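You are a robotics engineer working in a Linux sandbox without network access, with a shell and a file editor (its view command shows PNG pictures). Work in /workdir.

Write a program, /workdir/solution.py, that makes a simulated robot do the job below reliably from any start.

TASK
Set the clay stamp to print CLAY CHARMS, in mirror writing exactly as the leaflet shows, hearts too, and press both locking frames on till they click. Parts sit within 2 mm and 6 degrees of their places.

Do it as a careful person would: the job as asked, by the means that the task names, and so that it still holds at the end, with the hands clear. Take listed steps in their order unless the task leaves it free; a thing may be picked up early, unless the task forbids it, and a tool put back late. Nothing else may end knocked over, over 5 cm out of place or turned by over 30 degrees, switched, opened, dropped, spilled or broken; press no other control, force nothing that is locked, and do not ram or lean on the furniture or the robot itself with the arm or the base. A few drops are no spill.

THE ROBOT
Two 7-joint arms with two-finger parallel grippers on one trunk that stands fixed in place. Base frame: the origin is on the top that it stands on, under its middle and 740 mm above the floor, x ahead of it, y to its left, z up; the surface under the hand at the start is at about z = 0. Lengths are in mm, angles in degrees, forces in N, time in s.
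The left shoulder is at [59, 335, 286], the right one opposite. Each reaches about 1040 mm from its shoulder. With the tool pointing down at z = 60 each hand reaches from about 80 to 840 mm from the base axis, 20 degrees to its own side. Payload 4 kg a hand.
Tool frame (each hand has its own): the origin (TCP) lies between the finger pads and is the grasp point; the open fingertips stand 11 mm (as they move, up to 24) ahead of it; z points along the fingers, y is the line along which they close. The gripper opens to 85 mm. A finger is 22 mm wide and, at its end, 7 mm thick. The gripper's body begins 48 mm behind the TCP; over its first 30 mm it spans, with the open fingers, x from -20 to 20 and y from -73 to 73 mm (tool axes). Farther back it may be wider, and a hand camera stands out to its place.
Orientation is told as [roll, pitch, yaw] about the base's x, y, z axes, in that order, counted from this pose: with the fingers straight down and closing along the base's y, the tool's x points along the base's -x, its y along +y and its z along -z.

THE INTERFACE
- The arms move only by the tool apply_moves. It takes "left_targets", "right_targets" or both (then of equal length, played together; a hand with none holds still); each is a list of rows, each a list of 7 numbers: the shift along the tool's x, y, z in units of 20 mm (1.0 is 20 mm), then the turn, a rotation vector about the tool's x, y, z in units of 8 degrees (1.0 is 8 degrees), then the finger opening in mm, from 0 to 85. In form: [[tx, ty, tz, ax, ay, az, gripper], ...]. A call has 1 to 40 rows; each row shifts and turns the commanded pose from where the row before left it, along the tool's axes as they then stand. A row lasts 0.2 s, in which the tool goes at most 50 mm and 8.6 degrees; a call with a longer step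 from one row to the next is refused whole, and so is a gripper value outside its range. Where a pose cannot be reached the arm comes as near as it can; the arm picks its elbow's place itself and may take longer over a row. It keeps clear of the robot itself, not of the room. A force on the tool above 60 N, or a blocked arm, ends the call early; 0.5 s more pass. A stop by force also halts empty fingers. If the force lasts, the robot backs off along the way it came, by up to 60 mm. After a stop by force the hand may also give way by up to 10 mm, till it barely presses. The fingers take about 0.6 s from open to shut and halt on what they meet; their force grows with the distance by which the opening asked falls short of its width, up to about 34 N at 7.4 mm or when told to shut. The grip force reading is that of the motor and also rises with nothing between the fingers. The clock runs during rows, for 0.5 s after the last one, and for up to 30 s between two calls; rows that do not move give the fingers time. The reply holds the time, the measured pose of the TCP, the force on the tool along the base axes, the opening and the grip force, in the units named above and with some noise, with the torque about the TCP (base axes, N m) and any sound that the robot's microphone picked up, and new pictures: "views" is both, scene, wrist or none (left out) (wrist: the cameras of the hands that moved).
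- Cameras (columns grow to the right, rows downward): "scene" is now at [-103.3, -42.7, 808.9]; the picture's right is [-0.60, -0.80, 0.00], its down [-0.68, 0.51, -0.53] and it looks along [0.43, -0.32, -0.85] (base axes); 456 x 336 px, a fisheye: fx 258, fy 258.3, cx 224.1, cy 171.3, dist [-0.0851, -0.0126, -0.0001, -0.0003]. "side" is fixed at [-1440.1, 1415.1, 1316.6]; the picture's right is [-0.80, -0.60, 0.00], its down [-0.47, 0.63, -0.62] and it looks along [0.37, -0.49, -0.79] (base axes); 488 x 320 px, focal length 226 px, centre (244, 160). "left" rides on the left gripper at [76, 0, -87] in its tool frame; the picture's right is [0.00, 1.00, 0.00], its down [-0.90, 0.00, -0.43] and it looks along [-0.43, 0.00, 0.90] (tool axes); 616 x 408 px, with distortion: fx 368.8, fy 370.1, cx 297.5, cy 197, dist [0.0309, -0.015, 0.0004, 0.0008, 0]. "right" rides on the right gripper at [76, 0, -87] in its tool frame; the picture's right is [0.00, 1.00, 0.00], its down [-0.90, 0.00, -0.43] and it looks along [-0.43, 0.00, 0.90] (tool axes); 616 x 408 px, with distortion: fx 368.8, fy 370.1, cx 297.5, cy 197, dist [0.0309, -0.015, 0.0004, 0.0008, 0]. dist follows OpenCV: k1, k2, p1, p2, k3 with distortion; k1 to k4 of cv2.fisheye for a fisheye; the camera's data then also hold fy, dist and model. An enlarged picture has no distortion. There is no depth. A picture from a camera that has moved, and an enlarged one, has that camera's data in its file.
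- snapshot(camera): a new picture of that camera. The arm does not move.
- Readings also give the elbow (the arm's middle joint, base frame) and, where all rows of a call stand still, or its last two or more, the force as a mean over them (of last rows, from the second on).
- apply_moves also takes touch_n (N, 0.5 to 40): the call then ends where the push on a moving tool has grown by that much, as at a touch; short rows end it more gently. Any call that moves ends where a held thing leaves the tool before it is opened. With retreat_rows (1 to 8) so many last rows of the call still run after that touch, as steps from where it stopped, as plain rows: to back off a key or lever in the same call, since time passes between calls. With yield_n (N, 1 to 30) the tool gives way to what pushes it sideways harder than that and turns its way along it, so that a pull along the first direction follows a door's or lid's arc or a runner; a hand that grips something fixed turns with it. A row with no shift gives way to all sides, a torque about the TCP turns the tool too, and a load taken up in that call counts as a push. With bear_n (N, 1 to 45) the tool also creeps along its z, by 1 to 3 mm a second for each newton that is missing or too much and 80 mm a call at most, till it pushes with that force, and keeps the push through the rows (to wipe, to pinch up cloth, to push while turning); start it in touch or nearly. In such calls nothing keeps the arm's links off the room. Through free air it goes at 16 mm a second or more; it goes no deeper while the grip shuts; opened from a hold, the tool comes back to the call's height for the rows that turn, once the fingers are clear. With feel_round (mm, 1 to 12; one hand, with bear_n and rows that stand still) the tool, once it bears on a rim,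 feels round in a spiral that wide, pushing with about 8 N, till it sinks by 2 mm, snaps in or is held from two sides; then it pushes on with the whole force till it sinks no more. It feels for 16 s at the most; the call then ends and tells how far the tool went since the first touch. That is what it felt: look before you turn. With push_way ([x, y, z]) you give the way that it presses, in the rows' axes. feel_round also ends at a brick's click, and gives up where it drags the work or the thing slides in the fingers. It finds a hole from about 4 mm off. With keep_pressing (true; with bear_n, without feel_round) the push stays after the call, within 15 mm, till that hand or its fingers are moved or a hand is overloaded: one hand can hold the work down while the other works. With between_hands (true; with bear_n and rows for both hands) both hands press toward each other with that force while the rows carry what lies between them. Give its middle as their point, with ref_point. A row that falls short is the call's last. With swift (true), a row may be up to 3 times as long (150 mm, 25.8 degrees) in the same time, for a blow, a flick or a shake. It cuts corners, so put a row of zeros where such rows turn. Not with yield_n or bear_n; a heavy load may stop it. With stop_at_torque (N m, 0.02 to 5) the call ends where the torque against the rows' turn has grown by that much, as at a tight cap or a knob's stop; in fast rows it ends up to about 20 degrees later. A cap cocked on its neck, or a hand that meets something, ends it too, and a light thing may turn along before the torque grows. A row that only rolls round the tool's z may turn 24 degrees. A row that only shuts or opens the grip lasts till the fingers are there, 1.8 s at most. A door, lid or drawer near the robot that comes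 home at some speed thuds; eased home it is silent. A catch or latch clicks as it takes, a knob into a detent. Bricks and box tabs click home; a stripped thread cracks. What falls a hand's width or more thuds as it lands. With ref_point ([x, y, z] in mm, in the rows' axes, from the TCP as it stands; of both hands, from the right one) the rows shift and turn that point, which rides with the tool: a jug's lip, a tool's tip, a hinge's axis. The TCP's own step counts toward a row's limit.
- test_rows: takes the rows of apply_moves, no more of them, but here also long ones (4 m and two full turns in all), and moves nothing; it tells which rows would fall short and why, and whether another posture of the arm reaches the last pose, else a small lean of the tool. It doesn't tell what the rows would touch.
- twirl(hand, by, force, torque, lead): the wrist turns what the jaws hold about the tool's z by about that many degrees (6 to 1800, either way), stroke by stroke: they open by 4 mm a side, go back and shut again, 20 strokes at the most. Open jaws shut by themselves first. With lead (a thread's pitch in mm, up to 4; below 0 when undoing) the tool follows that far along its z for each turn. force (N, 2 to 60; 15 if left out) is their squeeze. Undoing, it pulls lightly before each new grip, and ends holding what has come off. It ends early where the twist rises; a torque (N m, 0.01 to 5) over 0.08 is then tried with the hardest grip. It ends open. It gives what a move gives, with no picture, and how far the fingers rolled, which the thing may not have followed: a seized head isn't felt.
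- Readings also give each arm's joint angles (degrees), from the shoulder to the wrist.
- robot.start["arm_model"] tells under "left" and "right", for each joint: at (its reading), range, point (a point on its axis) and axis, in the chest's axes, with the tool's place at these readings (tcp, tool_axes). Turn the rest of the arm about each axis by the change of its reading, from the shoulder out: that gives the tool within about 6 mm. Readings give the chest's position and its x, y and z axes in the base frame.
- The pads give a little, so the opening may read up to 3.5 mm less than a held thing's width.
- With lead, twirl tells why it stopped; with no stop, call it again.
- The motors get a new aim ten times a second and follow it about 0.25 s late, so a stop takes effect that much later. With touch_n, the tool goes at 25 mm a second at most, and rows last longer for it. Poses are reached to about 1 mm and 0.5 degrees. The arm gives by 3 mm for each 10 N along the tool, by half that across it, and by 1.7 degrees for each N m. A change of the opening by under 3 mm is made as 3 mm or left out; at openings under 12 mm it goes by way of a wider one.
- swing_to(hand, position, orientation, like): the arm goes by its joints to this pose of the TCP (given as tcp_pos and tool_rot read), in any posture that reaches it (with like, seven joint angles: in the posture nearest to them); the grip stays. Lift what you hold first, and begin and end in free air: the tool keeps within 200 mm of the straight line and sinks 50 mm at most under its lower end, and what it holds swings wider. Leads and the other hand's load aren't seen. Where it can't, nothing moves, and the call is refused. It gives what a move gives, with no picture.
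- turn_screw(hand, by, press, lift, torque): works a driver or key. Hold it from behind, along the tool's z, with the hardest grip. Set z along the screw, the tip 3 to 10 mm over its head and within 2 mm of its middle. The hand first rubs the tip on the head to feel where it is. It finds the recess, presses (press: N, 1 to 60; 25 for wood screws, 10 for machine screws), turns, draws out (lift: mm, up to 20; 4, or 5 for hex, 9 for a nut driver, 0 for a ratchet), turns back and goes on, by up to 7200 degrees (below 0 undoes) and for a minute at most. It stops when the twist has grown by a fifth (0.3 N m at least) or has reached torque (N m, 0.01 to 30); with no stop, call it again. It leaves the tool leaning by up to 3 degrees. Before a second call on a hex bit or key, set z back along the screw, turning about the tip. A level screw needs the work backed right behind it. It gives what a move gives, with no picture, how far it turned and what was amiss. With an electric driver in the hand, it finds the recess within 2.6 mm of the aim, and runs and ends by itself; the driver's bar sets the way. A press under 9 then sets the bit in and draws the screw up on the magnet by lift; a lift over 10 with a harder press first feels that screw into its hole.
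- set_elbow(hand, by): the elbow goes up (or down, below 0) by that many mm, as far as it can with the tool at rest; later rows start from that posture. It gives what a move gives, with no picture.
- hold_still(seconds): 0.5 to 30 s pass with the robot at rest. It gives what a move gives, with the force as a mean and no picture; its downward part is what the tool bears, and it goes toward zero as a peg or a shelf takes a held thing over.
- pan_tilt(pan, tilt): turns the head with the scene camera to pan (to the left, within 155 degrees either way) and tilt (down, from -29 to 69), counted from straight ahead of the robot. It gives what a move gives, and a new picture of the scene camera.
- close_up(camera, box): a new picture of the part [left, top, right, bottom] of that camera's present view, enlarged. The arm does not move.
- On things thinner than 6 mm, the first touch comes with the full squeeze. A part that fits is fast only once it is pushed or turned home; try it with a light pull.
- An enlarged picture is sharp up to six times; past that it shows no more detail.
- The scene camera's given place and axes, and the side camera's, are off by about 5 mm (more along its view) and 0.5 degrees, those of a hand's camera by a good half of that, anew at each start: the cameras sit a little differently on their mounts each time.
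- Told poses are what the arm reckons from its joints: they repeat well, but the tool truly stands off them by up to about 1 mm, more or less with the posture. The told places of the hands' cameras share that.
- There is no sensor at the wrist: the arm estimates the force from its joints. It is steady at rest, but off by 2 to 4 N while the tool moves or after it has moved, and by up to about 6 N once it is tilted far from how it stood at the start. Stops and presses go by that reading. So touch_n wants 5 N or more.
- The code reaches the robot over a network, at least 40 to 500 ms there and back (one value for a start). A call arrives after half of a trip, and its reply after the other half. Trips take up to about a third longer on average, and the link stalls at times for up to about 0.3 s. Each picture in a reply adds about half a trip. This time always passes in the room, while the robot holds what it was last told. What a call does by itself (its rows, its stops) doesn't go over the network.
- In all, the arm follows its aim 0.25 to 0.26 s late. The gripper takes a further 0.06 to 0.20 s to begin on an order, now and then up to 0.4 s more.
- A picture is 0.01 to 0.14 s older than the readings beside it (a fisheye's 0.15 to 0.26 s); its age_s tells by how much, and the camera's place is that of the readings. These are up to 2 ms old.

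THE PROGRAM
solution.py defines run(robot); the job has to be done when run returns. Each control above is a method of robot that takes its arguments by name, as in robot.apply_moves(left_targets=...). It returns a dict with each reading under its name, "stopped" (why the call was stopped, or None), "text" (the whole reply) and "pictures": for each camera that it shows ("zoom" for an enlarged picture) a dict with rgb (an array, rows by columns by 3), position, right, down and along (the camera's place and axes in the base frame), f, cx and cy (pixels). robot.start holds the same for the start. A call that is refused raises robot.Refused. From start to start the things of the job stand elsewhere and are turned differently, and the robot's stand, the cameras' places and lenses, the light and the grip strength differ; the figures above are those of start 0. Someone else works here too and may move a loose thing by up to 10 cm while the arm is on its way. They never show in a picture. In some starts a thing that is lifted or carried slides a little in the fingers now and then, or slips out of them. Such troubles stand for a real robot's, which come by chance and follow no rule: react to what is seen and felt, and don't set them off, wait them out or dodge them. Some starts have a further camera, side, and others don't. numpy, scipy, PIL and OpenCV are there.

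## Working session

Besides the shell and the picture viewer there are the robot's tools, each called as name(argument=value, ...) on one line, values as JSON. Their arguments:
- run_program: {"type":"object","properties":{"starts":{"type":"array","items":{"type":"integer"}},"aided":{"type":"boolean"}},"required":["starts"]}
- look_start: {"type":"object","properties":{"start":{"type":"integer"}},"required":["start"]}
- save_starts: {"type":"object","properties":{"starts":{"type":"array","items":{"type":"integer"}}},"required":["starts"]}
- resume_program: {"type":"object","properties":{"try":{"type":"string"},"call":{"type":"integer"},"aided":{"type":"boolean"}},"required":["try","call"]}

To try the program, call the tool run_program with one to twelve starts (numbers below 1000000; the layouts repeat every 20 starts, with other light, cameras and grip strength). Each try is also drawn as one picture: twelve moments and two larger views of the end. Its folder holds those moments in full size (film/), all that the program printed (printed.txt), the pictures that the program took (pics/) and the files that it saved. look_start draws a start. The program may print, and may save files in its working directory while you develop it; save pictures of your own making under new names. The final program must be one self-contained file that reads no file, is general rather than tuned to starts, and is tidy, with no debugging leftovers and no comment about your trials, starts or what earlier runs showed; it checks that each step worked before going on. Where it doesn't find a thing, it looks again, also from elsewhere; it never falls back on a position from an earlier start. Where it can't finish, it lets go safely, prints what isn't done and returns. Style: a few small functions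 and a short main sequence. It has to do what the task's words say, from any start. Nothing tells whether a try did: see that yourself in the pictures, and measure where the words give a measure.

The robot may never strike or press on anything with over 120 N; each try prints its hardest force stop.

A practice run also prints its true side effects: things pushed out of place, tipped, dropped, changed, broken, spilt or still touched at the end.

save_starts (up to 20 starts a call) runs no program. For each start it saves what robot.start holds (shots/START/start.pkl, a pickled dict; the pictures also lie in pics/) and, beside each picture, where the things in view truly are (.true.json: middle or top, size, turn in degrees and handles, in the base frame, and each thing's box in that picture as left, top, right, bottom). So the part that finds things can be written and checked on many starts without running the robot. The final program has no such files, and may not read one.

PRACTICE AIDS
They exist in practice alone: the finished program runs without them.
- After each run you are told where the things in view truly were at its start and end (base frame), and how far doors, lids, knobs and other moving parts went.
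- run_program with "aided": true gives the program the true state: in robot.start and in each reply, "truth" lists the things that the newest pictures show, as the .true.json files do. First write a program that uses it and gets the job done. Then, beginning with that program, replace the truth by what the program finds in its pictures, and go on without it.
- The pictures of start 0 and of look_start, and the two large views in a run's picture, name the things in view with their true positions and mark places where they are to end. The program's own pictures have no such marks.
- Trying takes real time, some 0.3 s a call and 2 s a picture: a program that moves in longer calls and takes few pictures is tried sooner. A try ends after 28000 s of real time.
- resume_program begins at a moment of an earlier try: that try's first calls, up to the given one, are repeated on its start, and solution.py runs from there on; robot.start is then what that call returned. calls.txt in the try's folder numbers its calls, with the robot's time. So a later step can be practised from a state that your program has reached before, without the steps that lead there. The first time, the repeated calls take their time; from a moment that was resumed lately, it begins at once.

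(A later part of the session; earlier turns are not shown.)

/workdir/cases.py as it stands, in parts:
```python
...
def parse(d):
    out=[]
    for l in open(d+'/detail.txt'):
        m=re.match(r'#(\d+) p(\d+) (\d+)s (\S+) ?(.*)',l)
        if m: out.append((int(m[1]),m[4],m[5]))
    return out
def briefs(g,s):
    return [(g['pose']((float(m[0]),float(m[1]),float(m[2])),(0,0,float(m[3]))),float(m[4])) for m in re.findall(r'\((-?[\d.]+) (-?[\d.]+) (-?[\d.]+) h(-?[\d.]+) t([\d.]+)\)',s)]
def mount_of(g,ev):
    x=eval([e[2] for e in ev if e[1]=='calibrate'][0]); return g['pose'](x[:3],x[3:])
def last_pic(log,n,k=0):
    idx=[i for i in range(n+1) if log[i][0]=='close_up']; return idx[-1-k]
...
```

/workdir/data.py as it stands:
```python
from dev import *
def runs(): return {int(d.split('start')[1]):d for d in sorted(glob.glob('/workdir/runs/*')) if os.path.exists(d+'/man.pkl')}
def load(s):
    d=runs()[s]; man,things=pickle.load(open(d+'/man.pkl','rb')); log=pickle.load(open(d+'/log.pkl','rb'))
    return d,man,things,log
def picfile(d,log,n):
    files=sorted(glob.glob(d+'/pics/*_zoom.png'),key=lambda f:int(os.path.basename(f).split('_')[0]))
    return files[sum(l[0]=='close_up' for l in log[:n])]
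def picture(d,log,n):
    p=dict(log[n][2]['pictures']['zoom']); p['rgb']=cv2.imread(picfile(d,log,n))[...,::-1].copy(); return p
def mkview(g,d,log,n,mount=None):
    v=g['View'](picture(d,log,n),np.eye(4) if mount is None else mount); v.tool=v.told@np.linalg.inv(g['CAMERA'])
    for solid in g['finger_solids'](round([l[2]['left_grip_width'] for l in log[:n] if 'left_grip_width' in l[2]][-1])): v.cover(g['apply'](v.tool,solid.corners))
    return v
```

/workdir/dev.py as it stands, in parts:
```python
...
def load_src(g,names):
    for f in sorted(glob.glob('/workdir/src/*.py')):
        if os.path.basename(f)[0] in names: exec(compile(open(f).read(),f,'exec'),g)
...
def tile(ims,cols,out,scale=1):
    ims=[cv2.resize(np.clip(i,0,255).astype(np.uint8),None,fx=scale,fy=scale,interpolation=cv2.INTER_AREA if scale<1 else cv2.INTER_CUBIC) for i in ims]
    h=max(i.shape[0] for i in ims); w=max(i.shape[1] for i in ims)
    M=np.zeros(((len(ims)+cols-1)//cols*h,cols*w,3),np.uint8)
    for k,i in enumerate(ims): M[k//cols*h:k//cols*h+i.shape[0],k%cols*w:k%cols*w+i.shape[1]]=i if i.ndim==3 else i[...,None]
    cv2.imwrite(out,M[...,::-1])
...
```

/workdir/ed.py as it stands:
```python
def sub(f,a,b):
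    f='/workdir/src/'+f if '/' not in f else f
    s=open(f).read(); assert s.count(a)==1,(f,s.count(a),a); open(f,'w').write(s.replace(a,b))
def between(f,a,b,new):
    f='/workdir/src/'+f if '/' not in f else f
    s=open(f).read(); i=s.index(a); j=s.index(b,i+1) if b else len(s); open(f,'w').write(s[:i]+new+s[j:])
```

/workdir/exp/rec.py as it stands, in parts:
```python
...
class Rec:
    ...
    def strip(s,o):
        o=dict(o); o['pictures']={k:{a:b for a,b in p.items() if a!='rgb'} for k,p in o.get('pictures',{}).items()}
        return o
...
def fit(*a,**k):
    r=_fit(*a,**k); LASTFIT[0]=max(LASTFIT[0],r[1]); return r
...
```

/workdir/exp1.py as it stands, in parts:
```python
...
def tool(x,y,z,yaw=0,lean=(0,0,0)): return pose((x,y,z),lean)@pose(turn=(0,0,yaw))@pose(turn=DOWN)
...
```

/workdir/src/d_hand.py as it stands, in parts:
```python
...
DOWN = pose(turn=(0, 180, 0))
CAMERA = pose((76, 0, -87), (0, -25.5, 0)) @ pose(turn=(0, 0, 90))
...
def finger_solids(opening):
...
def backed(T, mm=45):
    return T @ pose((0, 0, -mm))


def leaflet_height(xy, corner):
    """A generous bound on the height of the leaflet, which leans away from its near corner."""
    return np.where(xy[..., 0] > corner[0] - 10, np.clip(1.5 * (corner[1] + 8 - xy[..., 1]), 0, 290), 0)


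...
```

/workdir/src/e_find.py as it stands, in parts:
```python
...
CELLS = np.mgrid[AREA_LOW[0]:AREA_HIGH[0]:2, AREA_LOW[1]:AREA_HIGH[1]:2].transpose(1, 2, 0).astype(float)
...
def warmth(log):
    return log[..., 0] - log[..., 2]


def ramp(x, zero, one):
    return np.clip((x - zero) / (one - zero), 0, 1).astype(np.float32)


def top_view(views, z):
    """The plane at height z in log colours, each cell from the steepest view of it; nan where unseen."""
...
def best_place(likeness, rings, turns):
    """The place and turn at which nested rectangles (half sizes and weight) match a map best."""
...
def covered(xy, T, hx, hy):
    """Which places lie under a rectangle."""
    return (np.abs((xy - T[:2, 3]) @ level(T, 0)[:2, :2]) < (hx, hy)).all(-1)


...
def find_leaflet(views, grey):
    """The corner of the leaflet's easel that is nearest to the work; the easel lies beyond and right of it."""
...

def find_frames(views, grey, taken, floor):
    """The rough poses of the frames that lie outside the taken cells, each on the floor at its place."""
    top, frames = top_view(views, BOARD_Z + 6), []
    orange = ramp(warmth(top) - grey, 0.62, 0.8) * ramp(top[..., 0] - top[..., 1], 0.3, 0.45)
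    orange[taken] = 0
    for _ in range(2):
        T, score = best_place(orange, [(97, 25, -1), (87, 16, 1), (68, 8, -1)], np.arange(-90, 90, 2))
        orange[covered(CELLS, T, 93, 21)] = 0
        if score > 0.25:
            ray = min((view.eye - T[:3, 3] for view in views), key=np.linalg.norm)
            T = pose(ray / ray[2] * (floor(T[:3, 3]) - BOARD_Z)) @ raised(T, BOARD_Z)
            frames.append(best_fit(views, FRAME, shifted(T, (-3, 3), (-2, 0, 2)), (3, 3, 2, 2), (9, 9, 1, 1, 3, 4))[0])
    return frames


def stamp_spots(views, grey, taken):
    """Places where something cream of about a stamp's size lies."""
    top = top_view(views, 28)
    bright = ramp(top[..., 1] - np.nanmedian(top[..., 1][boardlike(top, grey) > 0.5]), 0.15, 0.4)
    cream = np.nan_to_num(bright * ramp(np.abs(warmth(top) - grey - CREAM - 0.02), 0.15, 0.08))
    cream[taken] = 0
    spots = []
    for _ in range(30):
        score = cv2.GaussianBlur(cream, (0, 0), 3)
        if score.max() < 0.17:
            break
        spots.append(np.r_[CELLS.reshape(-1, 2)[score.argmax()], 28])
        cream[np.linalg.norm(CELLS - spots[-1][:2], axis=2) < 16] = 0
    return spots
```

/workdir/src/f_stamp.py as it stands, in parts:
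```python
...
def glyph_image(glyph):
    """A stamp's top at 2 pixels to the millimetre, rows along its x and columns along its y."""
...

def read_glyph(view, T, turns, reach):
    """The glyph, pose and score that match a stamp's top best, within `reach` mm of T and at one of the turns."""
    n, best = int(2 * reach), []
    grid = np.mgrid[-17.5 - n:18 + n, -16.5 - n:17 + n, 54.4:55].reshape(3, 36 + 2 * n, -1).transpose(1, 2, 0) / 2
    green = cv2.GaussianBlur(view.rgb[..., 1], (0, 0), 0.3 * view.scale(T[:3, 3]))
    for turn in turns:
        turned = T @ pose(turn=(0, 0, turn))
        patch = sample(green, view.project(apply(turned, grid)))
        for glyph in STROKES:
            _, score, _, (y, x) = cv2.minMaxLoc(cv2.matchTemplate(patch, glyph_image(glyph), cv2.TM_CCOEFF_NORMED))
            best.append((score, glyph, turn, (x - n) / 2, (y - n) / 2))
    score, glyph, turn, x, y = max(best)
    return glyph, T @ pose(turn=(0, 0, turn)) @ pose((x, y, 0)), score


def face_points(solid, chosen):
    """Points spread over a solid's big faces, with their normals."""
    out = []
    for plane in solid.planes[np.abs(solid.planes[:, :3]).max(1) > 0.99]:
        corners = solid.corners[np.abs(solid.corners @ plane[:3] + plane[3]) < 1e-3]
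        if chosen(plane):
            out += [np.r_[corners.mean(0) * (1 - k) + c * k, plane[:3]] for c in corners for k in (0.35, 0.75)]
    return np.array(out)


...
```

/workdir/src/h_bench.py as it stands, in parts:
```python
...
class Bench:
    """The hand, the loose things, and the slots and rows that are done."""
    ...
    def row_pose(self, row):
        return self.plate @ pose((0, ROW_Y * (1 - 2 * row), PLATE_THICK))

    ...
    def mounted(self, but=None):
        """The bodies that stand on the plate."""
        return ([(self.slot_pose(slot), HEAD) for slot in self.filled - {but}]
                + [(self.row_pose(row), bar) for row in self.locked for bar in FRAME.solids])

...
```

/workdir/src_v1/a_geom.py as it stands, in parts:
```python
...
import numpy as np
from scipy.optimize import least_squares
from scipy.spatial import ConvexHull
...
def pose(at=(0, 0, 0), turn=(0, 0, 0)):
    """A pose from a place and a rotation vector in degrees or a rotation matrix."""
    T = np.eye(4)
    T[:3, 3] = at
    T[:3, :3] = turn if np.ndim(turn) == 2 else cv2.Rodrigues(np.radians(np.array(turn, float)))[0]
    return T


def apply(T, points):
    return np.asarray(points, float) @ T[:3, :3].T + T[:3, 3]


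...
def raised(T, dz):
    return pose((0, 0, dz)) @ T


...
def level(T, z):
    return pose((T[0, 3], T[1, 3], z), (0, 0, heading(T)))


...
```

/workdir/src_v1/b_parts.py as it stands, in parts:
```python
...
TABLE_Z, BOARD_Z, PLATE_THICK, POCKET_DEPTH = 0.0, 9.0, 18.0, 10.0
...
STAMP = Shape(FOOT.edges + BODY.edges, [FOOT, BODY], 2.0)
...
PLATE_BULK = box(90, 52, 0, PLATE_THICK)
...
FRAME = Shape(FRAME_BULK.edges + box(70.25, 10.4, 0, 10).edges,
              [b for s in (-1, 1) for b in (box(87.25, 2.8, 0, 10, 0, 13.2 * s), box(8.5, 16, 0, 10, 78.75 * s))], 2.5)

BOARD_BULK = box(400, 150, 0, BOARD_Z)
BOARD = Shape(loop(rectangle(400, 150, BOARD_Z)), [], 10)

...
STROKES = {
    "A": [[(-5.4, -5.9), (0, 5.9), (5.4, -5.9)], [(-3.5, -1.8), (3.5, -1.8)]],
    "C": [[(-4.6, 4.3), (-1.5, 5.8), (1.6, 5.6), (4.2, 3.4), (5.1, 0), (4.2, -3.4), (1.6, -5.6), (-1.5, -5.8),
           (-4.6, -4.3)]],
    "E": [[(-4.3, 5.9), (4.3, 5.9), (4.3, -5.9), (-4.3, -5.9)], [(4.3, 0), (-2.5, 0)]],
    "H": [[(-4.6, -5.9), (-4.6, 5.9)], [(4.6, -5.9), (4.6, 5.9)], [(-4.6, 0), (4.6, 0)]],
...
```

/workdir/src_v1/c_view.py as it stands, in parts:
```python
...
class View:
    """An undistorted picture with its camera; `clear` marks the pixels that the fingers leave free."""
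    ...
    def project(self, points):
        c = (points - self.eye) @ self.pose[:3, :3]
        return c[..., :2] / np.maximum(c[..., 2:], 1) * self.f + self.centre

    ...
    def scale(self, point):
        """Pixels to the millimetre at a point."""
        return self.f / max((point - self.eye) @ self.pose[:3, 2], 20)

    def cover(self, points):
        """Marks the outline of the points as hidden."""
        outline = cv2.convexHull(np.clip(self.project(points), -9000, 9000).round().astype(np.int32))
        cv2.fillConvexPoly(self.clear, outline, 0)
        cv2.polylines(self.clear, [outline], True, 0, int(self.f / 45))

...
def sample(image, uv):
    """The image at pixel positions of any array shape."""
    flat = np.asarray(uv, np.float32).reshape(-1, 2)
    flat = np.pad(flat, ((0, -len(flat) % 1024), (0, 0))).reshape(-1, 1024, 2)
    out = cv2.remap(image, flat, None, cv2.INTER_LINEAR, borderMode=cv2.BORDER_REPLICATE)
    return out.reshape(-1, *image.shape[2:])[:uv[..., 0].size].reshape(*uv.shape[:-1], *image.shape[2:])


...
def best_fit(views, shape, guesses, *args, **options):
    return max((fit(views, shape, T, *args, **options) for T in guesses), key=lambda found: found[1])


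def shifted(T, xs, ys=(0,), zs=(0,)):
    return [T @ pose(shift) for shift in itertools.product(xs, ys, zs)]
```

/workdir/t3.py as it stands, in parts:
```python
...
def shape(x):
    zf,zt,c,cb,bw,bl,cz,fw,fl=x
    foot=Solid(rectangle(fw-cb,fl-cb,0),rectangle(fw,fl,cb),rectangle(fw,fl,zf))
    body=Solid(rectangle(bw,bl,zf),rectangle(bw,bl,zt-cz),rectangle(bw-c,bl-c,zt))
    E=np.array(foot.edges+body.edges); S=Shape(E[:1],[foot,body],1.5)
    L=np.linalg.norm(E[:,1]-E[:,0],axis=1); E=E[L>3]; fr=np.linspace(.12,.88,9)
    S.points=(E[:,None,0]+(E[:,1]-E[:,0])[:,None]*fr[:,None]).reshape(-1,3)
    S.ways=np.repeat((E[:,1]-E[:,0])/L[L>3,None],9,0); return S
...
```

View /workdir/o.png

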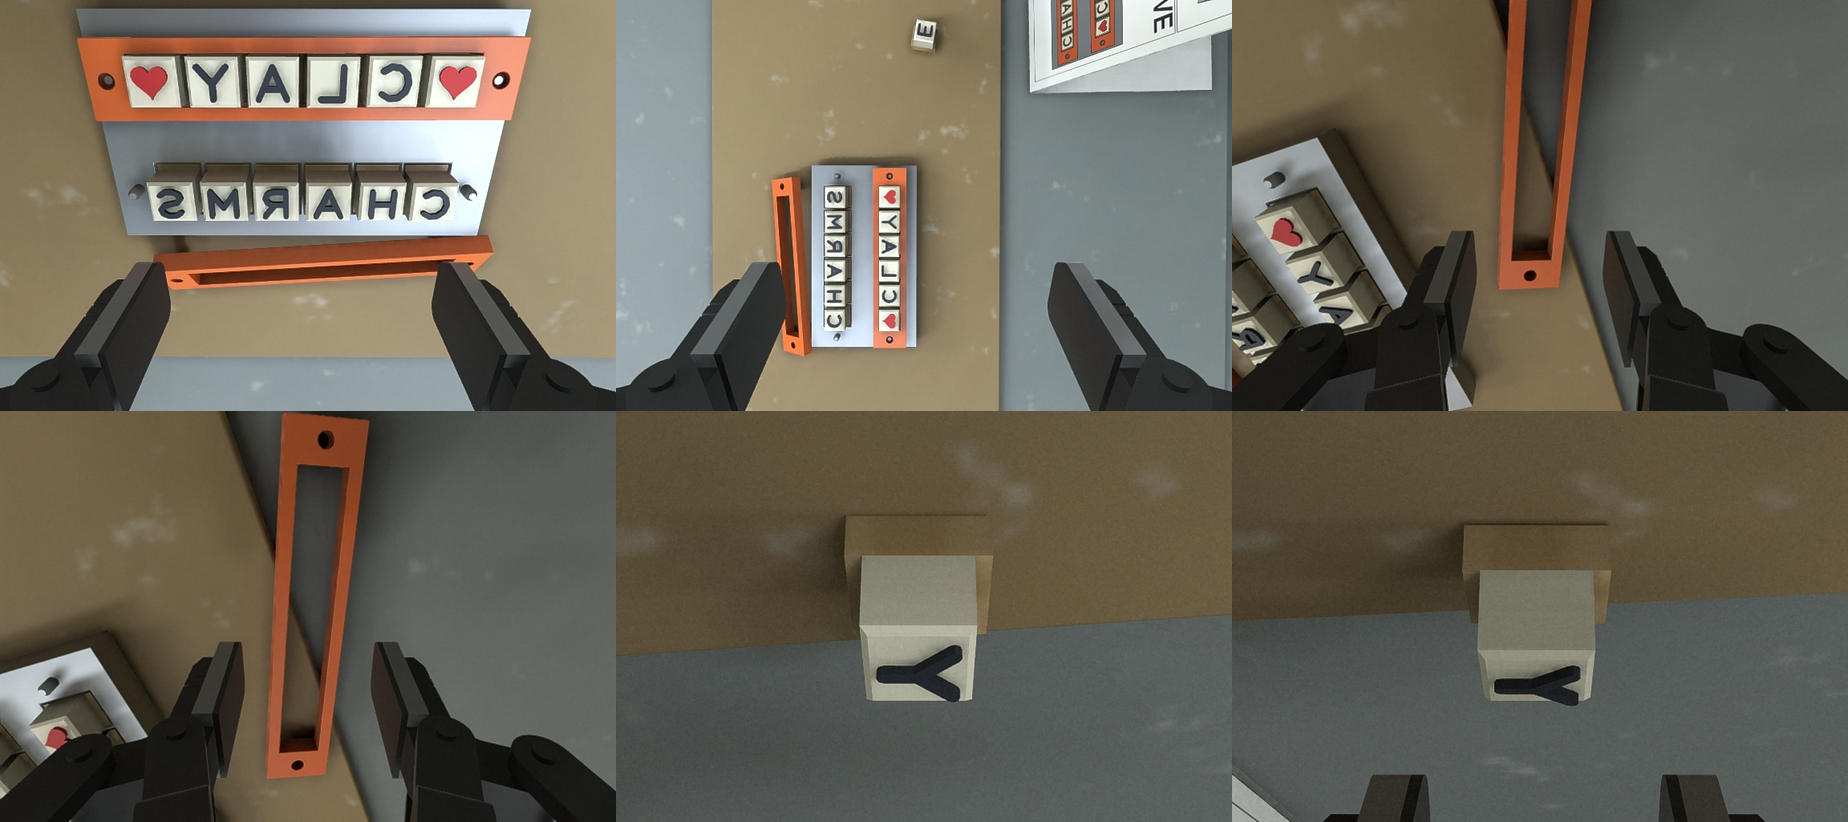

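```bash
cd /workdir && grep -c "TROUBLE.*left the tool\|slipped" runs/0{17,20,21}_start*/detail.txt | grep -v ":0"; cat > t32.py <<'E'
# dataset of glyph readings: (view, refitted pose, label)
from cases import *
load_src(globals(),'abcdefgh')
out=[]
for d in sys.argv[2:]:
    log=pickle.load(open(d+'/log.pkl','rb')); ev=parse(d)
    try: mount=mount_of(globals(),ev)
    except: continue
    for n,what,rest in ev:
        if what=='examine' and briefs(globals(),rest):
            T,t=briefs(globals(),rest)[0]; g=rest.split('(')[1].split(',')[0].strip("'")
            if t>1: continue
            if '56' in d and T[0,3]>840 and g=='A': g='Y'; T=T@pose(turn=(0,0,180))
            for k in range(int(rest[0])):
                v=mkview(globals(),d,log,last_pic(log,n,k),mount)
                T2,q=best_fit([v],STAMP,[T,T@pose((1,0,0)),T@pose((-1,0,0)),T@pose((0,1,0)),T@pose((0,-1,0))],(2,1.5,1,.7,.5),(3,3,3,3,3,3))
                out.append((d,n,k,int(rest[0]),last_pic(log,n,k),mount,T2,q,g))
pickle.dump(out,open(sys.argv[1],'wb')); print(len(out))
E
export OMP_NUM_THREADS=1; python t32.py g1.pkl runs/020_start* & python t32.py g2.pkl runs/021_start*; wait
```

```text
runs/017_start1/detail.txt:1
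runs/017_start18/detail.txt:1
runs/017_start19/detail.txt:2
runs/017_start2/detail.txt:2
runs/017_start3/detail.txt:2
runs/017_start5/detail.txt:1
runs/021_start42/detail.txt:1
runs/021_start51/detail.txt:2
391
451
```

```bash
cd /workdir && cat > t33.py <<'E'
from cases import *
load_src(globals(),'abcdefgh')
data=pickle.load(open('g1.pkl','rb'))+pickle.load(open('g2.pkl','rb'))
logs={}
def scores(view,T,reach,relief,z):
    n=int(2*reach); out={}
    grid=np.mgrid[-17.5-n:18+n,-16.5-n:17+n,0:1].reshape(3,36+2*n,-1).transpose(1,2,0)/2+(0,0,z)
    green=cv2.GaussianBlur(view.rgb[...,1],(0,0),0.3*view.scale(T[:3,3]))
    for turn in (0,180):
        turned=T@pose(turn=(0,0,turn)); patch=sample(green,view.project(apply(turned,grid)))
        eye=apply(np.linalg.inv(turned),view.eye)-(0,0,27); sl=eye[:2]/eye[2]
        for g in STROKES:
            im=glyph_image(g)
            if relief: im=np.min([cv2.warpAffine(im,np.float32([[1,0,s*sl[1]*2],[0,1,s*sl[0]*2]]),im.shape[::-1],borderValue=255) for s in (-relief/2,0,relief/2)],0)
            out[g,turn]=cv2.matchTemplate(patch,im,cv2.TM_CCOEFF_NORMED).max()
    return out,np.degrees(np.arctan(np.linalg.norm(sl)))
res=[]
for d,n,k,nv,i,mount,T,q,g in data:
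    if g=='None': continue
    if d not in logs: logs[d]=pickle.load(open(d+'/log.pkl','rb'))
    v=mkview(globals(),d,logs[d],i,mount); row=[]
    for relief,z in ((0,27.2),(2,27.0),(1.4,27.0)):
        s,ob=scores(v,T,1.5,relief,z); true=max(s[g,0],s[g,180]) if g in 'HS' else s[g,0]
        wrong=max((x,key) for key,x in s.items() if not(key[0]==g and (key[1]==0 or g in 'HS')))
        row+=[true,true-wrong[0]]
    res.append((ob,row,g,wrong[1],d[-7:],n,k,nv,q))
pickle.dump(res,open('g3.pkl','wb'))
for lo,hi in ((0,15),(15,30),(30,40),(40,50),(50,60),(60,90)):
    r=np.array([x[1] for x in res if lo<=x[0]<hi])
    if len(r): print(lo,hi,len(r),'min',r.min(0),'mean',r.mean(0))
for x in sorted(res,key=lambda x:x[1][1])[:14]: print('%.0f'%x[0],np.round(x[1],2),*x[2:8],'%.2f'%x[8])
E
OMP_NUM_THREADS=1 python t33.py
```

```text
0 15 370 min [0.88 0.02 0.89 0.03 0.89 0.03] mean [0.95 0.19 0.96 0.19 0.95 0.19]
15 30 437 min [0.86 0.03 0.9  0.06 0.9  0.06] mean [0.93 0.2  0.96 0.2  0.95 0.2 ]
30 40 21 min [0.86 0.07 0.93 0.1  0.93 0.1 ] mean [0.91 0.15 0.95 0.17 0.95 0.17]
40 50 6 min [0.83 0.02 0.92 0.11 0.92 0.09] mean [0.86 0.06 0.93 0.12 0.93 0.11]
50 60 4 min [ 0.8  -0.    0.93  0.09  0.92  0.07] mean [0.82 0.05 0.93 0.12 0.93 0.11]
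60 90 2 min [ 0.72 -0.08  0.93  0.05  0.94  0.03] mean [ 0.76 -0.07  0.95  0.08  0.96  0.05]
68 [ 0.8  -0.08  0.97  0.05  0.97  0.03] Y ('A', 180) start34 72 0 2 0.70
67 [ 0.72 -0.06  0.93  0.12  0.94  0.07] Y ('A', 180) start56 69 0 2 0.89
53 [ 0.81 -0.    0.93  0.12  0.93  0.09] Y ('A', 180) start56 69 1 2 0.91
58 [0.8  0.01 0.93 0.09 0.92 0.07] Y ('A', 180) start26 72 0 2 0.89
49 [0.83 0.02 0.92 0.11 0.92 0.09] Y ('A', 180) start51 80 0 2 0.84
48 [0.84 0.02 0.93 0.11 0.93 0.09] Y ('A', 180) start53 78 0 2 0.83
13 [0.89 0.02 0.91 0.03 0.91 0.03] Y ('A', 180) start44 66 0 2 0.90
30 [0.91 0.03 0.95 0.07 0.95 0.06] Y ('A', 180) start44 82 0 2 0.88
30 [0.88 0.04 0.94 0.08 0.93 0.06] Y ('A', 180) start57 89 0 2 0.83
30 [0.91 0.04 0.95 0.07 0.94 0.06] Y ('A', 180) start25 88 0 2 0.84
7 [0.91 0.04 0.92 0.04 0.91 0.04] Y ('A', 180) start59 70 0 2 0.78
28 [0.9  0.04 0.96 0.09 0.95 0.08] Y ('A', 180) start59 86 0 2 0.86
27 [0.88 0.04 0.94 0.08 0.93 0.07] Y ('A', 180) start20 88 0 2 0.87
27 [0.91 0.04 0.96 0.09 0.95 0.08] Y ('A', 180) start52 87 0 2 0.83
```

```bash
cd /workdir && cat > t34.py <<'E'
from cases import *
load_src(globals(),'abcdefgh')
data=pickle.load(open('g1.pkl','rb'))+pickle.load(open('g2.pkl','rb'))
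logs={}; acc={}
grid=np.mgrid[-79.5:80,-79.5:80,0:1].reshape(3,160,160).transpose(1,2,0)/8+(0,0,27.5)
for d,n,k,nv,i,mount,T,q,g in data:
    if g=='None' or q<0.8: continue
    if d not in logs: logs[d]=pickle.load(open(d+'/log.pkl','rb'))
    v=mkview(globals(),d,logs[d],i,mount); eye=apply(np.linalg.inv(T),v.eye)-(0,0,27)
    if np.linalg.norm(eye[:2])/eye[2]>0.3: continue
    p=sample(v.rgb[...,1],v.project(apply(T,grid))); acc.setdefault(g,[]).append(p/np.percentile(p,85))
ims=[]
for g in STROKES:
    m=np.mean(acc[g],0); im=np.dstack([np.clip(m*230,0,255)]*3).astype(np.uint8); im=cv2.resize(im,None,fx=2,fy=2)
    t=np.zeros((320,320),np.uint8); lines=[np.round(np.array(s)[:,::-1]*16+159.5).astype(np.int32) for s in STROKES[g]]
    if g=='*': cv2.fillPoly(t,lines,255)
    cv2.polylines(t,lines,False,255,4 if g=='*' else 42)
    cv2.drawContours(im,cv2.findContours(t,cv2.RETR_LIST,cv2.CHAIN_APPROX_NONE)[0],-1,(255,0,0),1); ims.append(np.rot90(im).copy())
pickle.dump({g:np.mean(a,0) for g,a in acc.items()},open('g4.pkl','wb')); print({g:len(a) for g,a in acc.items()})
tile(ims,6,'o.png',0.8)
E
OMP_NUM_THREADS=1 python t34.py
```

```text
{'T': 20, 'A': 66, 'E': 17, 'H': 48, 'M': 25, '*': 53, 'Y': 39, 'R': 22, 'C': 42, 'L': 20, 'S': 20}
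```

View /workdir/o.png

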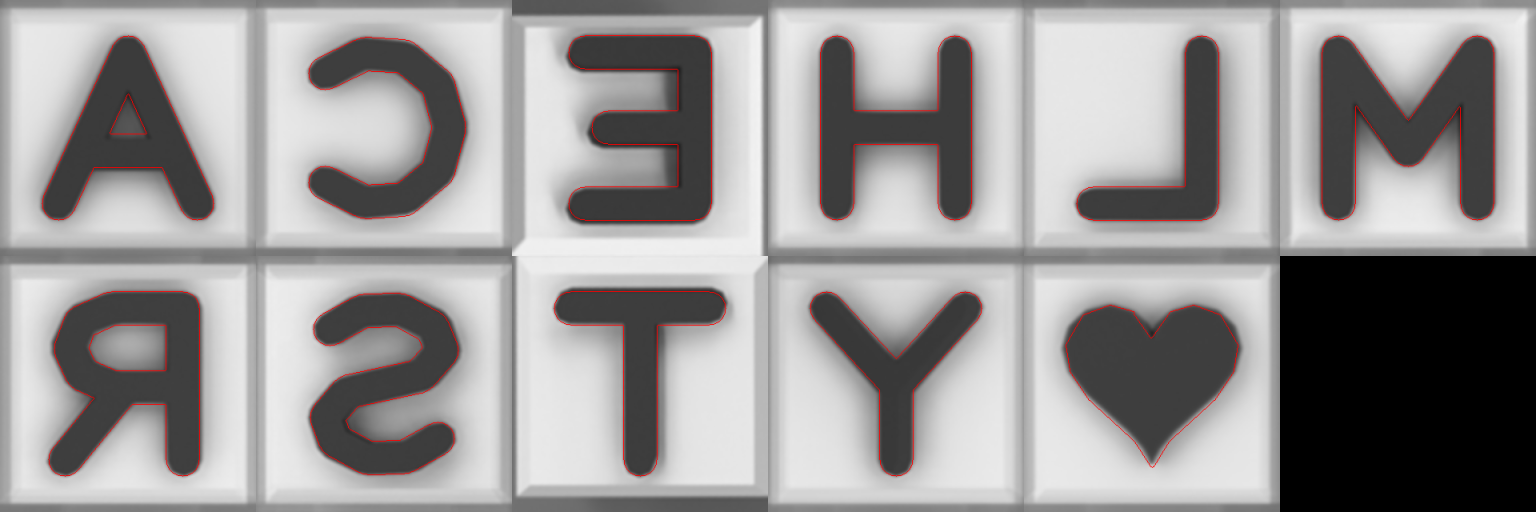

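```bash
cd /workdir && cat > t33.py <<'E'
from cases import *
load_src(globals(),'abcdefgh')
data=pickle.load(open('g1.pkl','rb'))+pickle.load(open('g2.pkl','rb'))
logs={}
def scores(view,T,reach,relief,clip):
    n=int(2*reach); out={}
    grid=np.mgrid[-17.5-n:18+n,-16.5-n:17+n,0:1].reshape(3,36+2*n,-1).transpose(1,2,0)/2+(0,0,27)
    green=view.rgb[...,1]
    if clip: green=np.minimum(green,clip*np.percentile(sample(green,view.project(apply(T,grid))),85))
    green=cv2.GaussianBlur(green,(0,0),0.3*view.scale(T[:3,3]))
    for turn in (0,180):
        turned=T@pose(turn=(0,0,turn)); patch=sample(green,view.project(apply(turned,grid)))
        eye=apply(np.linalg.inv(turned),view.eye)-(0,0,27); sl=eye[:2]/eye[2]
        for g in STROKES:
            im=glyph_image(g)
            if relief: im=np.min([cv2.warpAffine(im,np.float32([[1,0,s*sl[1]*2],[0,1,s*sl[0]*2]]),im.shape[::-1],borderValue=255) for s in (-relief/2,0,relief/2)],0)
            out[g,turn]=cv2.matchTemplate(patch,im,cv2.TM_CCOEFF_NORMED).max()
    return out,np.degrees(np.arctan(np.linalg.norm(sl)))
res=[]
for d,n,k,nv,i,mount,T,q,g in data:
    if g=='None': continue
    if d not in logs: logs[d]=pickle.load(open(d+'/log.pkl','rb'))
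    v=mkview(globals(),d,logs[d],i,mount); row=[]
    for relief,z in ((2,0.8),(2,0.7),(2,0.6),(2,0.5)):
        s,ob=scores(v,T,1.5,relief,z); true=max(s[g,0],s[g,180]) if g in 'HS' else s[g,0]
        wrong=max((x,key) for key,x in s.items() if not(key[0]==g and (key[1]==0 or g in 'HS')))
        row+=[true,true-wrong[0]]
    res.append((ob,row,g,wrong[1],d[-7:],n,k,nv,q))
for lo,hi in ((0,15),(15,30),(30,40),(40,50),(50,60),(60,90)):
    r=np.array([x[1] for x in res if lo<=x[0]<hi])
    if len(r): print(lo,hi,len(r),'min',r.min(0),'mean',r.mean(0))
for x in sorted(res,key=lambda x:x[1][5])[:8]: print('%.0f'%x[0],np.round(x[1],2),*x[2:8],'%.2f'%x[8])
E
OMP_NUM_THREADS=1 python t33.py
```

```text
0 15 370 min [0.93 0.07 0.95 0.1  0.95 0.1  0.95 0.1 ] mean [0.97 0.21 0.98 0.22 0.98 0.23 0.97 0.23]
15 30 437 min [0.94 0.1  0.95 0.09 0.93 0.09 0.9  0.09] mean [0.97 0.22 0.97 0.22 0.97 0.23 0.96 0.22]
30 40 21 min [0.94 0.09 0.94 0.09 0.94 0.1  0.93 0.1 ] mean [0.96 0.19 0.96 0.19 0.96 0.19 0.96 0.19]
40 50 6 min [0.93 0.13 0.94 0.15 0.95 0.15 0.93 0.15] mean [0.94 0.16 0.95 0.16 0.96 0.17 0.97 0.17]
50 60 4 min [0.94 0.12 0.94 0.12 0.95 0.12 0.96 0.13] mean [0.95 0.15 0.96 0.16 0.97 0.16 0.97 0.15]
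60 90 2 min [0.95 0.08 0.95 0.09 0.95 0.1  0.94 0.11] mean [0.96 0.1  0.96 0.11 0.95 0.11 0.95 0.11]
28 [0.96 0.1  0.96 0.1  0.95 0.09 0.95 0.09] A ('Y', 180) start23 284 0 2 0.85
28 [0.96 0.1  0.96 0.09 0.97 0.09 0.97 0.09] A ('Y', 180) start50 139 0 2 0.78
29 [0.96 0.1  0.96 0.1  0.95 0.1  0.94 0.1 ] A ('Y', 180) start50 299 0 2 0.83
28 [0.96 0.1  0.97 0.1  0.96 0.1  0.96 0.1 ] A ('Y', 180) start52 108 0 2 0.80
14 [0.96 0.11 0.96 0.1  0.96 0.1  0.95 0.1 ] A ('Y', 180) start50 299 1 2 0.84
18 [0.97 0.11 0.97 0.1  0.96 0.1  0.95 0.09] A ('Y', 180) start50 40 0 1 0.79
38 [0.94 0.09 0.95 0.09 0.96 0.1  0.96 0.1 ] A ('Y', 180) start27 91 0 2 0.88
29 [0.96 0.1  0.96 0.1  0.96 0.1  0.95 0.1 ] A ('Y', 180) start29 293 0 2 0.84
```

```bash
cd /workdir && rm -rf src_v2 && cp -r src src_v2 && python - <<'E'
from ed import *
between('f_stamp.py','def read_glyph(','def face_points(','''def raised_glyph(glyph, slant):
    """The glyph with the dark sides of its 2 mm relief, as a ray of that slope (x and y to z) sees them."""
    return np.min([cv2.getRectSubPix(glyph_image(glyph), (34, 36), (16.5 + s * slant[1], 17.5 + s * slant[0]))
                   for s in (-2, 0, 2)], 0)


def read_glyph(view, T, turns, reach):
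    """The glyph, pose and score that match a stamp's top best, within `reach` mm of T and at one of the turns."""
    n, best = int(2 * reach), []
    grid = np.mgrid[-17.5 - n:18 + n, -16.5 - n:17 + n, 54:55].reshape(3, 36 + 2 * n, -1).transpose(1, 2, 0) / 2
    shade = 0.68 * np.percentile(sample(view.rgb[..., 1], view.project(apply(T, grid))), 97)
    green = cv2.GaussianBlur(np.minimum(view.rgb[..., 1], np.float32(shade)), (0, 0), 0.3 * view.scale(T[:3, 3]))
    for turn in turns:
        turned = T @ pose(turn=(0, 0, turn))
        patch = sample(green, view.project(apply(turned, grid)))
        ray = apply(np.linalg.inv(turned), view.eye) - (0, 0, 27)
        slant = ray[:2] / max(ray[2], 0.3 * np.linalg.norm(ray))
        for glyph in STROKES:
            match = cv2.matchTemplate(patch, raised_glyph(glyph, slant), cv2.TM_CCOEFF_NORMED)
            _, score, _, (y, x) = cv2.minMaxLoc(match)
            best.append((score, glyph, turn, (x - n) / 2, (y - n) / 2))
    score, glyph, turn, x, y = max(best)
    return glyph, T @ pose(turn=(0, 0, turn)) @ pose((x, y, 0)), score


''')
sub('a_geom.py','from scipy.optimize import least_squares','from scipy.optimize import differential_evolution, least_squares')
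between('e_find.py','def find_frames(','def stamp_spots(','''def orangeness(log, grey):
    return ramp(warmth(log) - grey, 0.62, 0.8) * ramp(log[..., 0] - log[..., 1], 0.3, 0.45)


def frame_spots(views, grey, taken):
    """The rough, level poses of the frames that lie outside the taken cells."""
    orange, spots = orangeness(top_view(views, BOARD_Z + 6), grey), []
    orange[taken] = 0
    for _ in range(2):
        T, score = best_place(orange, [(99, 30, -1), (87, 16, 1)], np.arange(-90, 90, 2))
        orange[covered(CELLS, T, 95, 24)] = 0
        if score > 0.17:
            spots.append(raised(T, BOARD_Z))
    return spots


def frame_outline(view, T):
    """The pixels that a frame covers, at half size."""
    image = np.zeros(view.clear[::2, ::2].shape, np.float32)
    for corners in np.clip(view.project(apply(T, FRAME_CORNERS)), -9000, 9000):
        cv2.fillConvexPoly(image, cv2.convexHull((corners * 8).astype(np.int32)), 1, shift=4)
    return image


def examine_frame(views, rough, grey, others, blinds):
    """The pose of a frame near a rough one, lying or leaning, by its colour and then its edges, and its fit."""
    def placed(d):
        return level(rough, BOARD_Z + 5) @ pose(d[:3], (0, 0, d[5])) @ pose(turn=(0, d[4], 0)) @ pose(
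            turn=(d[3], 0, 0)) @ pose((0, 0, -5))

    def misfit(d):
        T = placed(d)
        return -sum(np.vdot(frame_outline(view, T), vote) for view, vote in zip(views, votes))

    votes = [((2 * orangeness(view.log, grey) - 1) * view.clear)[::2, ::2] for view in views]
    for T in others:
        votes = [vote * (1 - frame_outline(view, T)) for view, vote in zip(views, votes)]
    bounds = [(-25, 25), (-25, 25), (-10, 45), (-95, 95), (-25, 25), (-10, 10)]
    T = placed(differential_evolution(misfit, bounds, maxiter=50, popsize=10, seed=0, polish=False).x)
    return best_fit(views, FRAME, shifted(T, (-2, 2), (-1, 1), (-3, 0, 3)), (3, 2, 1.5, 1.2), (4, 4, 4, 6, 3, 3), blinds)


''')
sub('b_parts.py','''
BOARD_BULK''','''FRAME_CORNERS = np.array([solid.corners for solid in FRAME.solids])

BOARD_BULK''')
E
cat > t35.py <<'E'
from cases import *
load_src(globals(),'abcdefgh')
def brief(T):
    r=Rotation.from_matrix(T[:3,:3]).as_euler('xyz',degrees=True); return '(%.1f %.1f %.1f r%.0f p%.1f y%.1f)'%(*apply(T,(0,0,5)),*r)
ims=[]
for d in sys.argv[2:]:
    log=pickle.load(open(d+'/log.pkl','rb')); ev=parse(d); mount=mount_of(globals(),ev)
    b=Bench.__new__(Bench); b.filled=set(); b.locked=set(); count=0
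    high=[i for i in range(len(log)) if log[i][0]=='close_up' and log[i][1]['box']==[0,0,616,408] and log[i][2]['pictures']['zoom']['position'][2]>330]
    for n,what,rest in ev:
        if what=='plan_stamp': slot=eval(rest[:6])
        if what=='plan_frame': row=int(rest[0])
        if what=='SOUND' and 'snap' in rest: b.locked.add(row)
        if what=='seated' and rest.startswith('True'): b.filled.add(slot)
        if what=='survey' and count<5:
            count+=1; b.plate=briefs(globals(),rest)[0][0]
            views=[mkview(globals(),d,log,i,mount) for i in [i for i in high if i<n][-4:]]
            grey=np.nanpercentile(warmth(top_view(views,0)),30); t=time.time()
            taken=leaflet_height(CELLS,find_leaflet(views,grey))>5
            for r in b.locked: taken|=covered(CELLS,b.row_pose(r),100,26)
            sp=frame_spots(views,grey,taken)
            fr=[examine_frame(views,T,grey,[b.row_pose(r) for r in b.locked],[(b.plate,PLATE_BULK),*b.mounted()]) for T in sp]
            print(d[-7:],n,['%s q%.2f'%(brief(T),q) for T,q in sorted(fr,key=lambda f:f[0][1,3])],'%.1fs'%(time.time()-t),flush=True)
E
export OMP_NUM_THREADS=1; python t35.py a runs/021_start{42,51,53} >a.txt & python t35.py b runs/021_start{44,50,55,59,34,52} > b.txt; wait; cat a.txt b.txt
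```

```text
start42 52 ['(535.8 -186.5 11.7 r8 p4.4 y-22.3) q0.93', '(470.6 71.2 7.4 r13 p-3.7 y-0.8) q0.88'] 10.1s
start42 103 ['(538.2 -165.9 40.7 r-87 p-20.4 y-3.6) q0.46', '(470.4 68.5 14.0 r-7 p-0.6 y0.1) q0.88'] 9.9s
start42 400 ['(535.6 -186.8 12.2 r8 p4.7 y-22.0) q0.86', '(471.1 70.3 8.6 r2 p2.4 y0.9) q0.93'] 11.4s
start42 439 ['(535.6 -187.1 12.1 r8 p4.7 y-22.2) q0.94', '(469.8 70.4 9.8 r14 p-1.3 y-0.2) q0.88'] 11.4s
start42 473 ['(539.0 -192.0 9.0 r8 p2.3 y-20.9) q0.87', '(470.9 68.4 15.2 r-6 p-0.6 y0.2) q0.84'] 13.3s
start51 47 ['(457.2 -179.7 12.6 r-1 p-6.0 y16.4) q0.89', '(471.0 72.6 8.1 r13 p-3.8 y-1.0) q0.88'] 10.5s
start51 299 ['(454.7 -172.8 22.5 r-78 p4.2 y9.9) q0.47', '(470.1 69.0 12.8 r-10 p-1.1 y0.2) q0.88'] 10.0s
start51 475 ['(471.1 -66.5 31.0 r2 p-0.6 y0.1) q0.76', '(461.9 32.4 22.5 r-35 p-0.5 y3.9) q0.89'] 11.8s
start51 509 ['(470.6 -66.4 35.5 r-8 p-3.4 y0.5) q0.63', '(461.7 32.3 23.1 r-35 p-0.5 y4.0) q0.91'] 7.6s
start51 545 ['(476.0 -82.9 4.4 r-34 p-14.0 y8.2) q0.81', '(463.0 32.7 18.2 r-11 p-3.4 y4.6) q0.54'] 9.6s
start53 46 ['(470.8 -181.0 15.4 r3 p6.2 y-44.1) q0.79', '(469.4 71.9 14.3 r12 p-1.0 y0.1) q0.59'] 10.6s
start44 41 ['(474.1 -188.2 10.6 r7 p4.7 y-24.8) q0.97', '(466.5 74.4 6.5 r14 p-1.6 y-0.5) q0.89'] 9.4s
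start44 280 ['(474.7 -188.2 11.2 r8 p2.8 y-23.9) q0.92', '(469.2 71.7 17.2 r-6 p-3.6 y0.5) q0.85'] 11.4s
start44 382 ['(473.5 -188.0 10.3 r7 p3.1 y-24.3) q0.82', '(470.3 73.2 10.5 r2 p-3.7 y-1.4) q0.93'] 11.6s
start50 42 ['(481.7 -158.3 11.7 r-2 p1.1 y-13.6) q0.83', '(469.1 71.5 9.9 r11 p-2.0 y-0.6) q0.85'] 10.4s
start50 67 ['(481.9 -168.7 -1.1 r-69 p1.0 y-14.2) q0.66', '(468.8 70.5 20.4 r-6 p-1.0 y0.1) q0.73'] 10.2s
start55 44 ['(408.1 -188.5 13.6 r2 p5.2 y-54.3) q0.81', '(470.8 72.1 13.4 r15 p-3.6 y-0.8) q0.80'] 9.0s
start55 72 ['(398.3 -173.5 15.3 r3 p19.7 y-59.4) q0.55', '(469.3 71.2 17.5 r-3 p-3.7 y0.9) q0.69'] 10.9s
start59 45 ['(379.9 -170.9 12.1 r-1 p-1.5 y18.9) q0.92', '(471.6 75.2 11.1 r13 p-3.4 y-0.5) q0.89'] 10.1s
start34 44 ['(469.2 -145.7 13.8 r-1 p-0.6 y0.2) q0.90', '(470.7 71.3 10.5 r13 p-2.8 y-0.7) q0.76'] 9.3s
start52 47 ['(471.1 -147.7 9.1 r-22 p-2.5 y1.0) q0.70', '(468.8 71.3 13.2 r11 p-1.2 y-0.2) q0.83'] 8.2s
```

```bash
cd /workdir && sed -i 's/(\\d+)s (\\S+)/(\\d+)s +(\\S+)/' cases.py && cat > t36.py <<'E'
from cases import *
load_src(globals(),'abcdefgh')
ims=[]
for s,n,k in ((42,390,0),(51,490,12),(52,47,None),(53,46,None),(55,44,None),(44,402,0)):
    d=f'runs/021_start{s}'; log=pickle.load(open(d+'/log.pkl','rb'))
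    high=[i for i in range(len(log)) if log[i][0]=='close_up'][:4]; views=[mkview(globals(),d,log,i) for i in high]
    grey=np.nanpercentile(warmth(top_view(views,0)),30)
    v=views[1] if k is None else mkview(globals(),d,log,last_pic(log,n,k))
    o=orangeness(v.log,grey); sl=np.s_[:,:] if k is not None else np.s_[130:370,120:480]
    a=np.hstack([v.rgb[sl],np.dstack([o[sl]*255]*3)]); ims.append(cv2.resize(a,(900,300)))
tile(ims,2,'o.png',1)
E
OMP_NUM_THREADS=1 python t36.py
```

```text
(no output)
```

View /workdir/o.png

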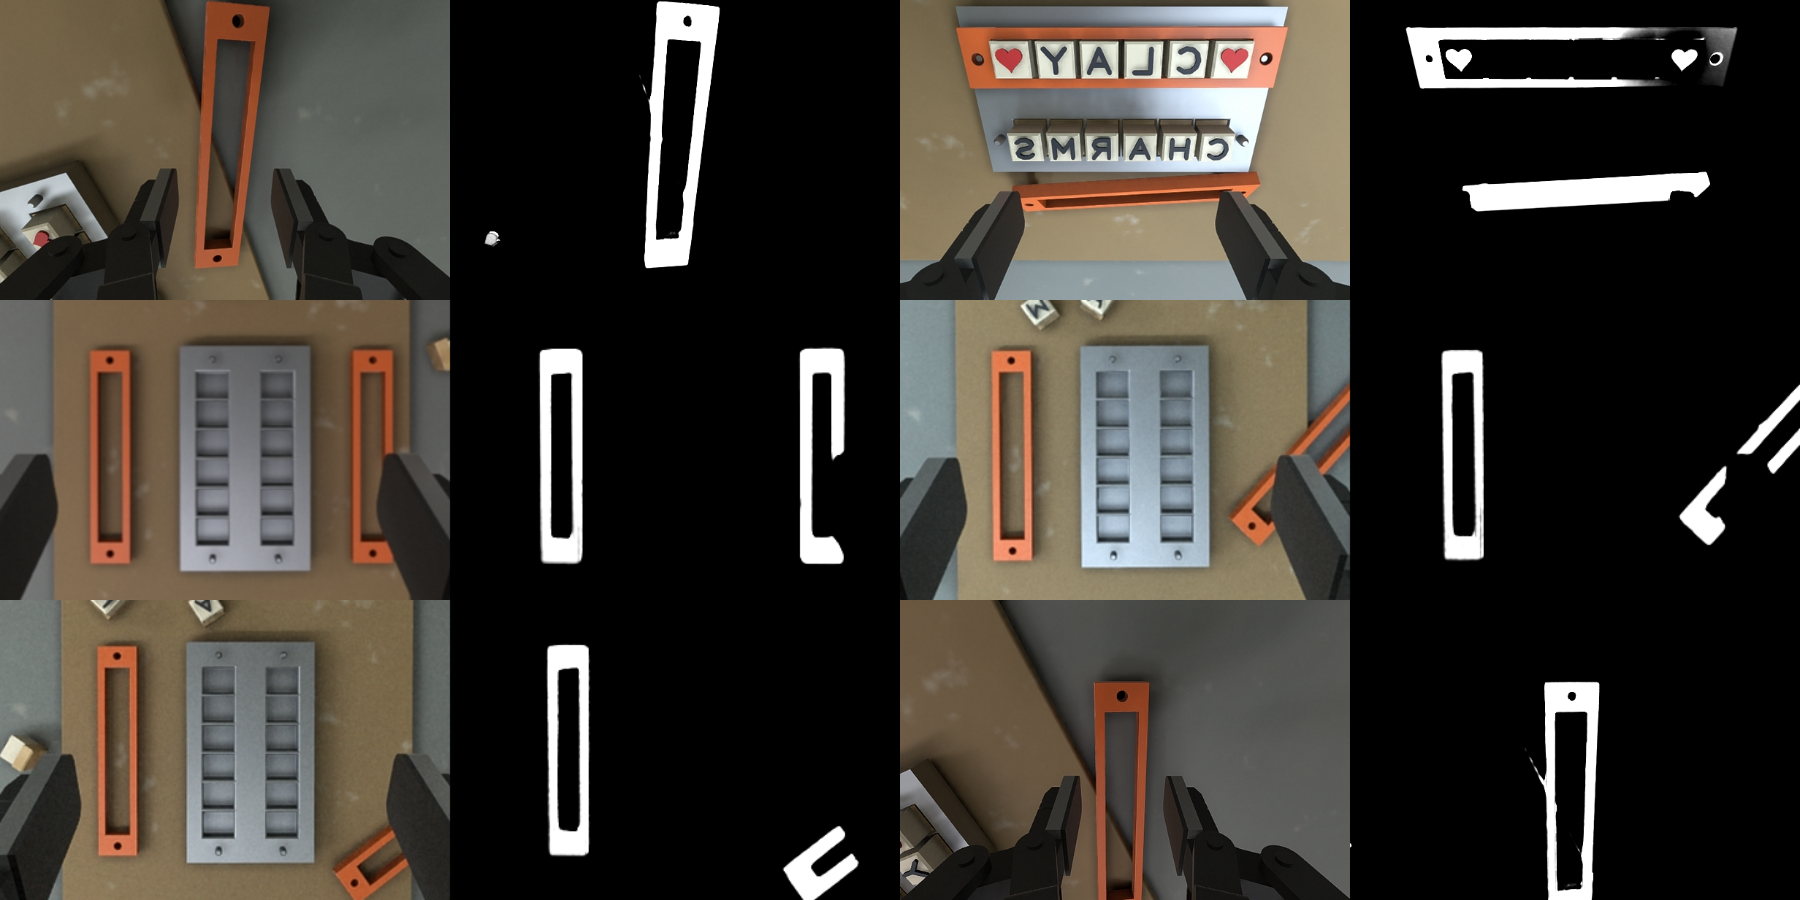

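```bash
cd /workdir && cat > t37.py <<'E'
from cases import *
load_src(globals(),'abcdefgh')
from scipy.optimize import minimize
rng=np.random.default_rng(1)
rough=pose((470,70,9))
def placed(d): return level(rough,14)@pose(d[:3],Rotation.from_euler('xyz',d[3:],degrees=True).as_matrix())@pose((0,0,-5))
def mk(tool):
    C=tool@CAMERA; v=View(dict(rgb=np.zeros((408,616,3)),right=C[:3,0],down=C[:3,1],along=C[:3,2],position=C[:3,3],f=369,cx=308,cy=204),np.eye(4))
    for s in finger_solids(85): v.cover(apply(tool,s.corners))
    return v
def outline(view,T,k):
    image=np.zeros(view.clear[::k,::k].shape,np.float32)
    for c in np.clip(view.project(apply(T,FRAME_CORNERS)),-9000,9000): cv2.fillConvexPoly(image,cv2.convexHull((c*16/k).astype(np.int32)),1,shift=4)
    return image
mode=sys.argv[1]; res=[]; t=time.time()
for trial in range(16):
    d0=rng.uniform(-1,1,6)*(10,14,18,90,15,5)+(0,0,14,0,0,0)
    if trial%2: d0[3]*=0.3
    T0=placed(d0); tool=rough@pose((-10,0,0))@DOWN
    views=[mk(backed(tool,95)@pose((-20,s*40,0))) for s in (-1,1)]
    votes=[((2*outline(v,T0@pose(rng.normal(0,.4,3)),1)-1)*v.clear)[::2,::2].copy() for v in views]
    sm=[cv2.GaussianBlur(v,(0,0),3)*0.5+v*0.5+0.3*(v!=0) for v in votes] if 'b' in mode else votes
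    def misfit(d,votes=sm):
        T=placed(d); return -sum(np.vdot(outline(v,T,2),vote) for v,vote in zip(views,votes))
    bounds=[(-25,25),(-25,25),(-10,45),(-95,95),(-25,25),(-10,10)]
    if 'n' in mode:
        starts=sorted(([0,y,z,r,0,0] for r in range(-75,91,15) for y in range(-20,21,4) for z in (0,10,20,30)),key=misfit)
        pick=[]
        for s in starts:
            if all(p[3]!=s[3] for p in pick): pick.append(s)
        x=min((minimize(misfit,s,method='Nelder-Mead',options=dict(initial_simplex=np.vstack([s,s+np.diag((8,4,8,12,8,4))]),maxfev=400,xatol=.3,fatol=5)) for s in pick[:8]),key=lambda r:r.fun).x
    else:
        x=differential_evolution(misfit,bounds,maxiter=70,popsize=10,seed=0,polish=False,recombination=0.95,strategy='rand1bin' if 'r' in mode else 'best1bin').x
    e=x-d0; e[3]=(e[3]+90)%180-90; res.append(e)
res=np.abs(res); print(mode,'%.1fs'%((time.time()-t)/16),'ok',(res<(4,3,4,8,3,2)).all(1).sum(),'median',np.median(res,0),'max',res.max(0))
E
export OMP_NUM_THREADS=1; (for m in x b rb; do python t37.py $m; done > a.txt) & (for m in n nb; do python t37.py $m; done > b.txt); wait; cat a.txt b.txt
```

```text
x 0.7s ok 15 median [0.4  0.24 0.67 0.94 0.21 0.09] max [4.51 0.81 1.35 2.46 0.63 0.16]
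b 0.8s ok 16 median [0.45 0.29 0.66 0.62 0.29 0.1 ] max [1.64 0.65 1.24 2.76 1.15 0.48]
rb 2.4s ok 16 median [0.76 0.27 0.52 0.76 0.3  0.11] max [3.24 0.69 1.72 3.22 0.94 0.46]
n 0.9s ok 16 median [0.37 0.21 0.52 1.13 0.21 0.05] max [3.01 0.67 1.48 2.37 0.49 0.1 ]
nb 1.1s ok 16 median [0.34 0.22 0.41 0.88 0.23 0.03] max [2.36 0.59 1.45 2.07 0.48 0.11]
```

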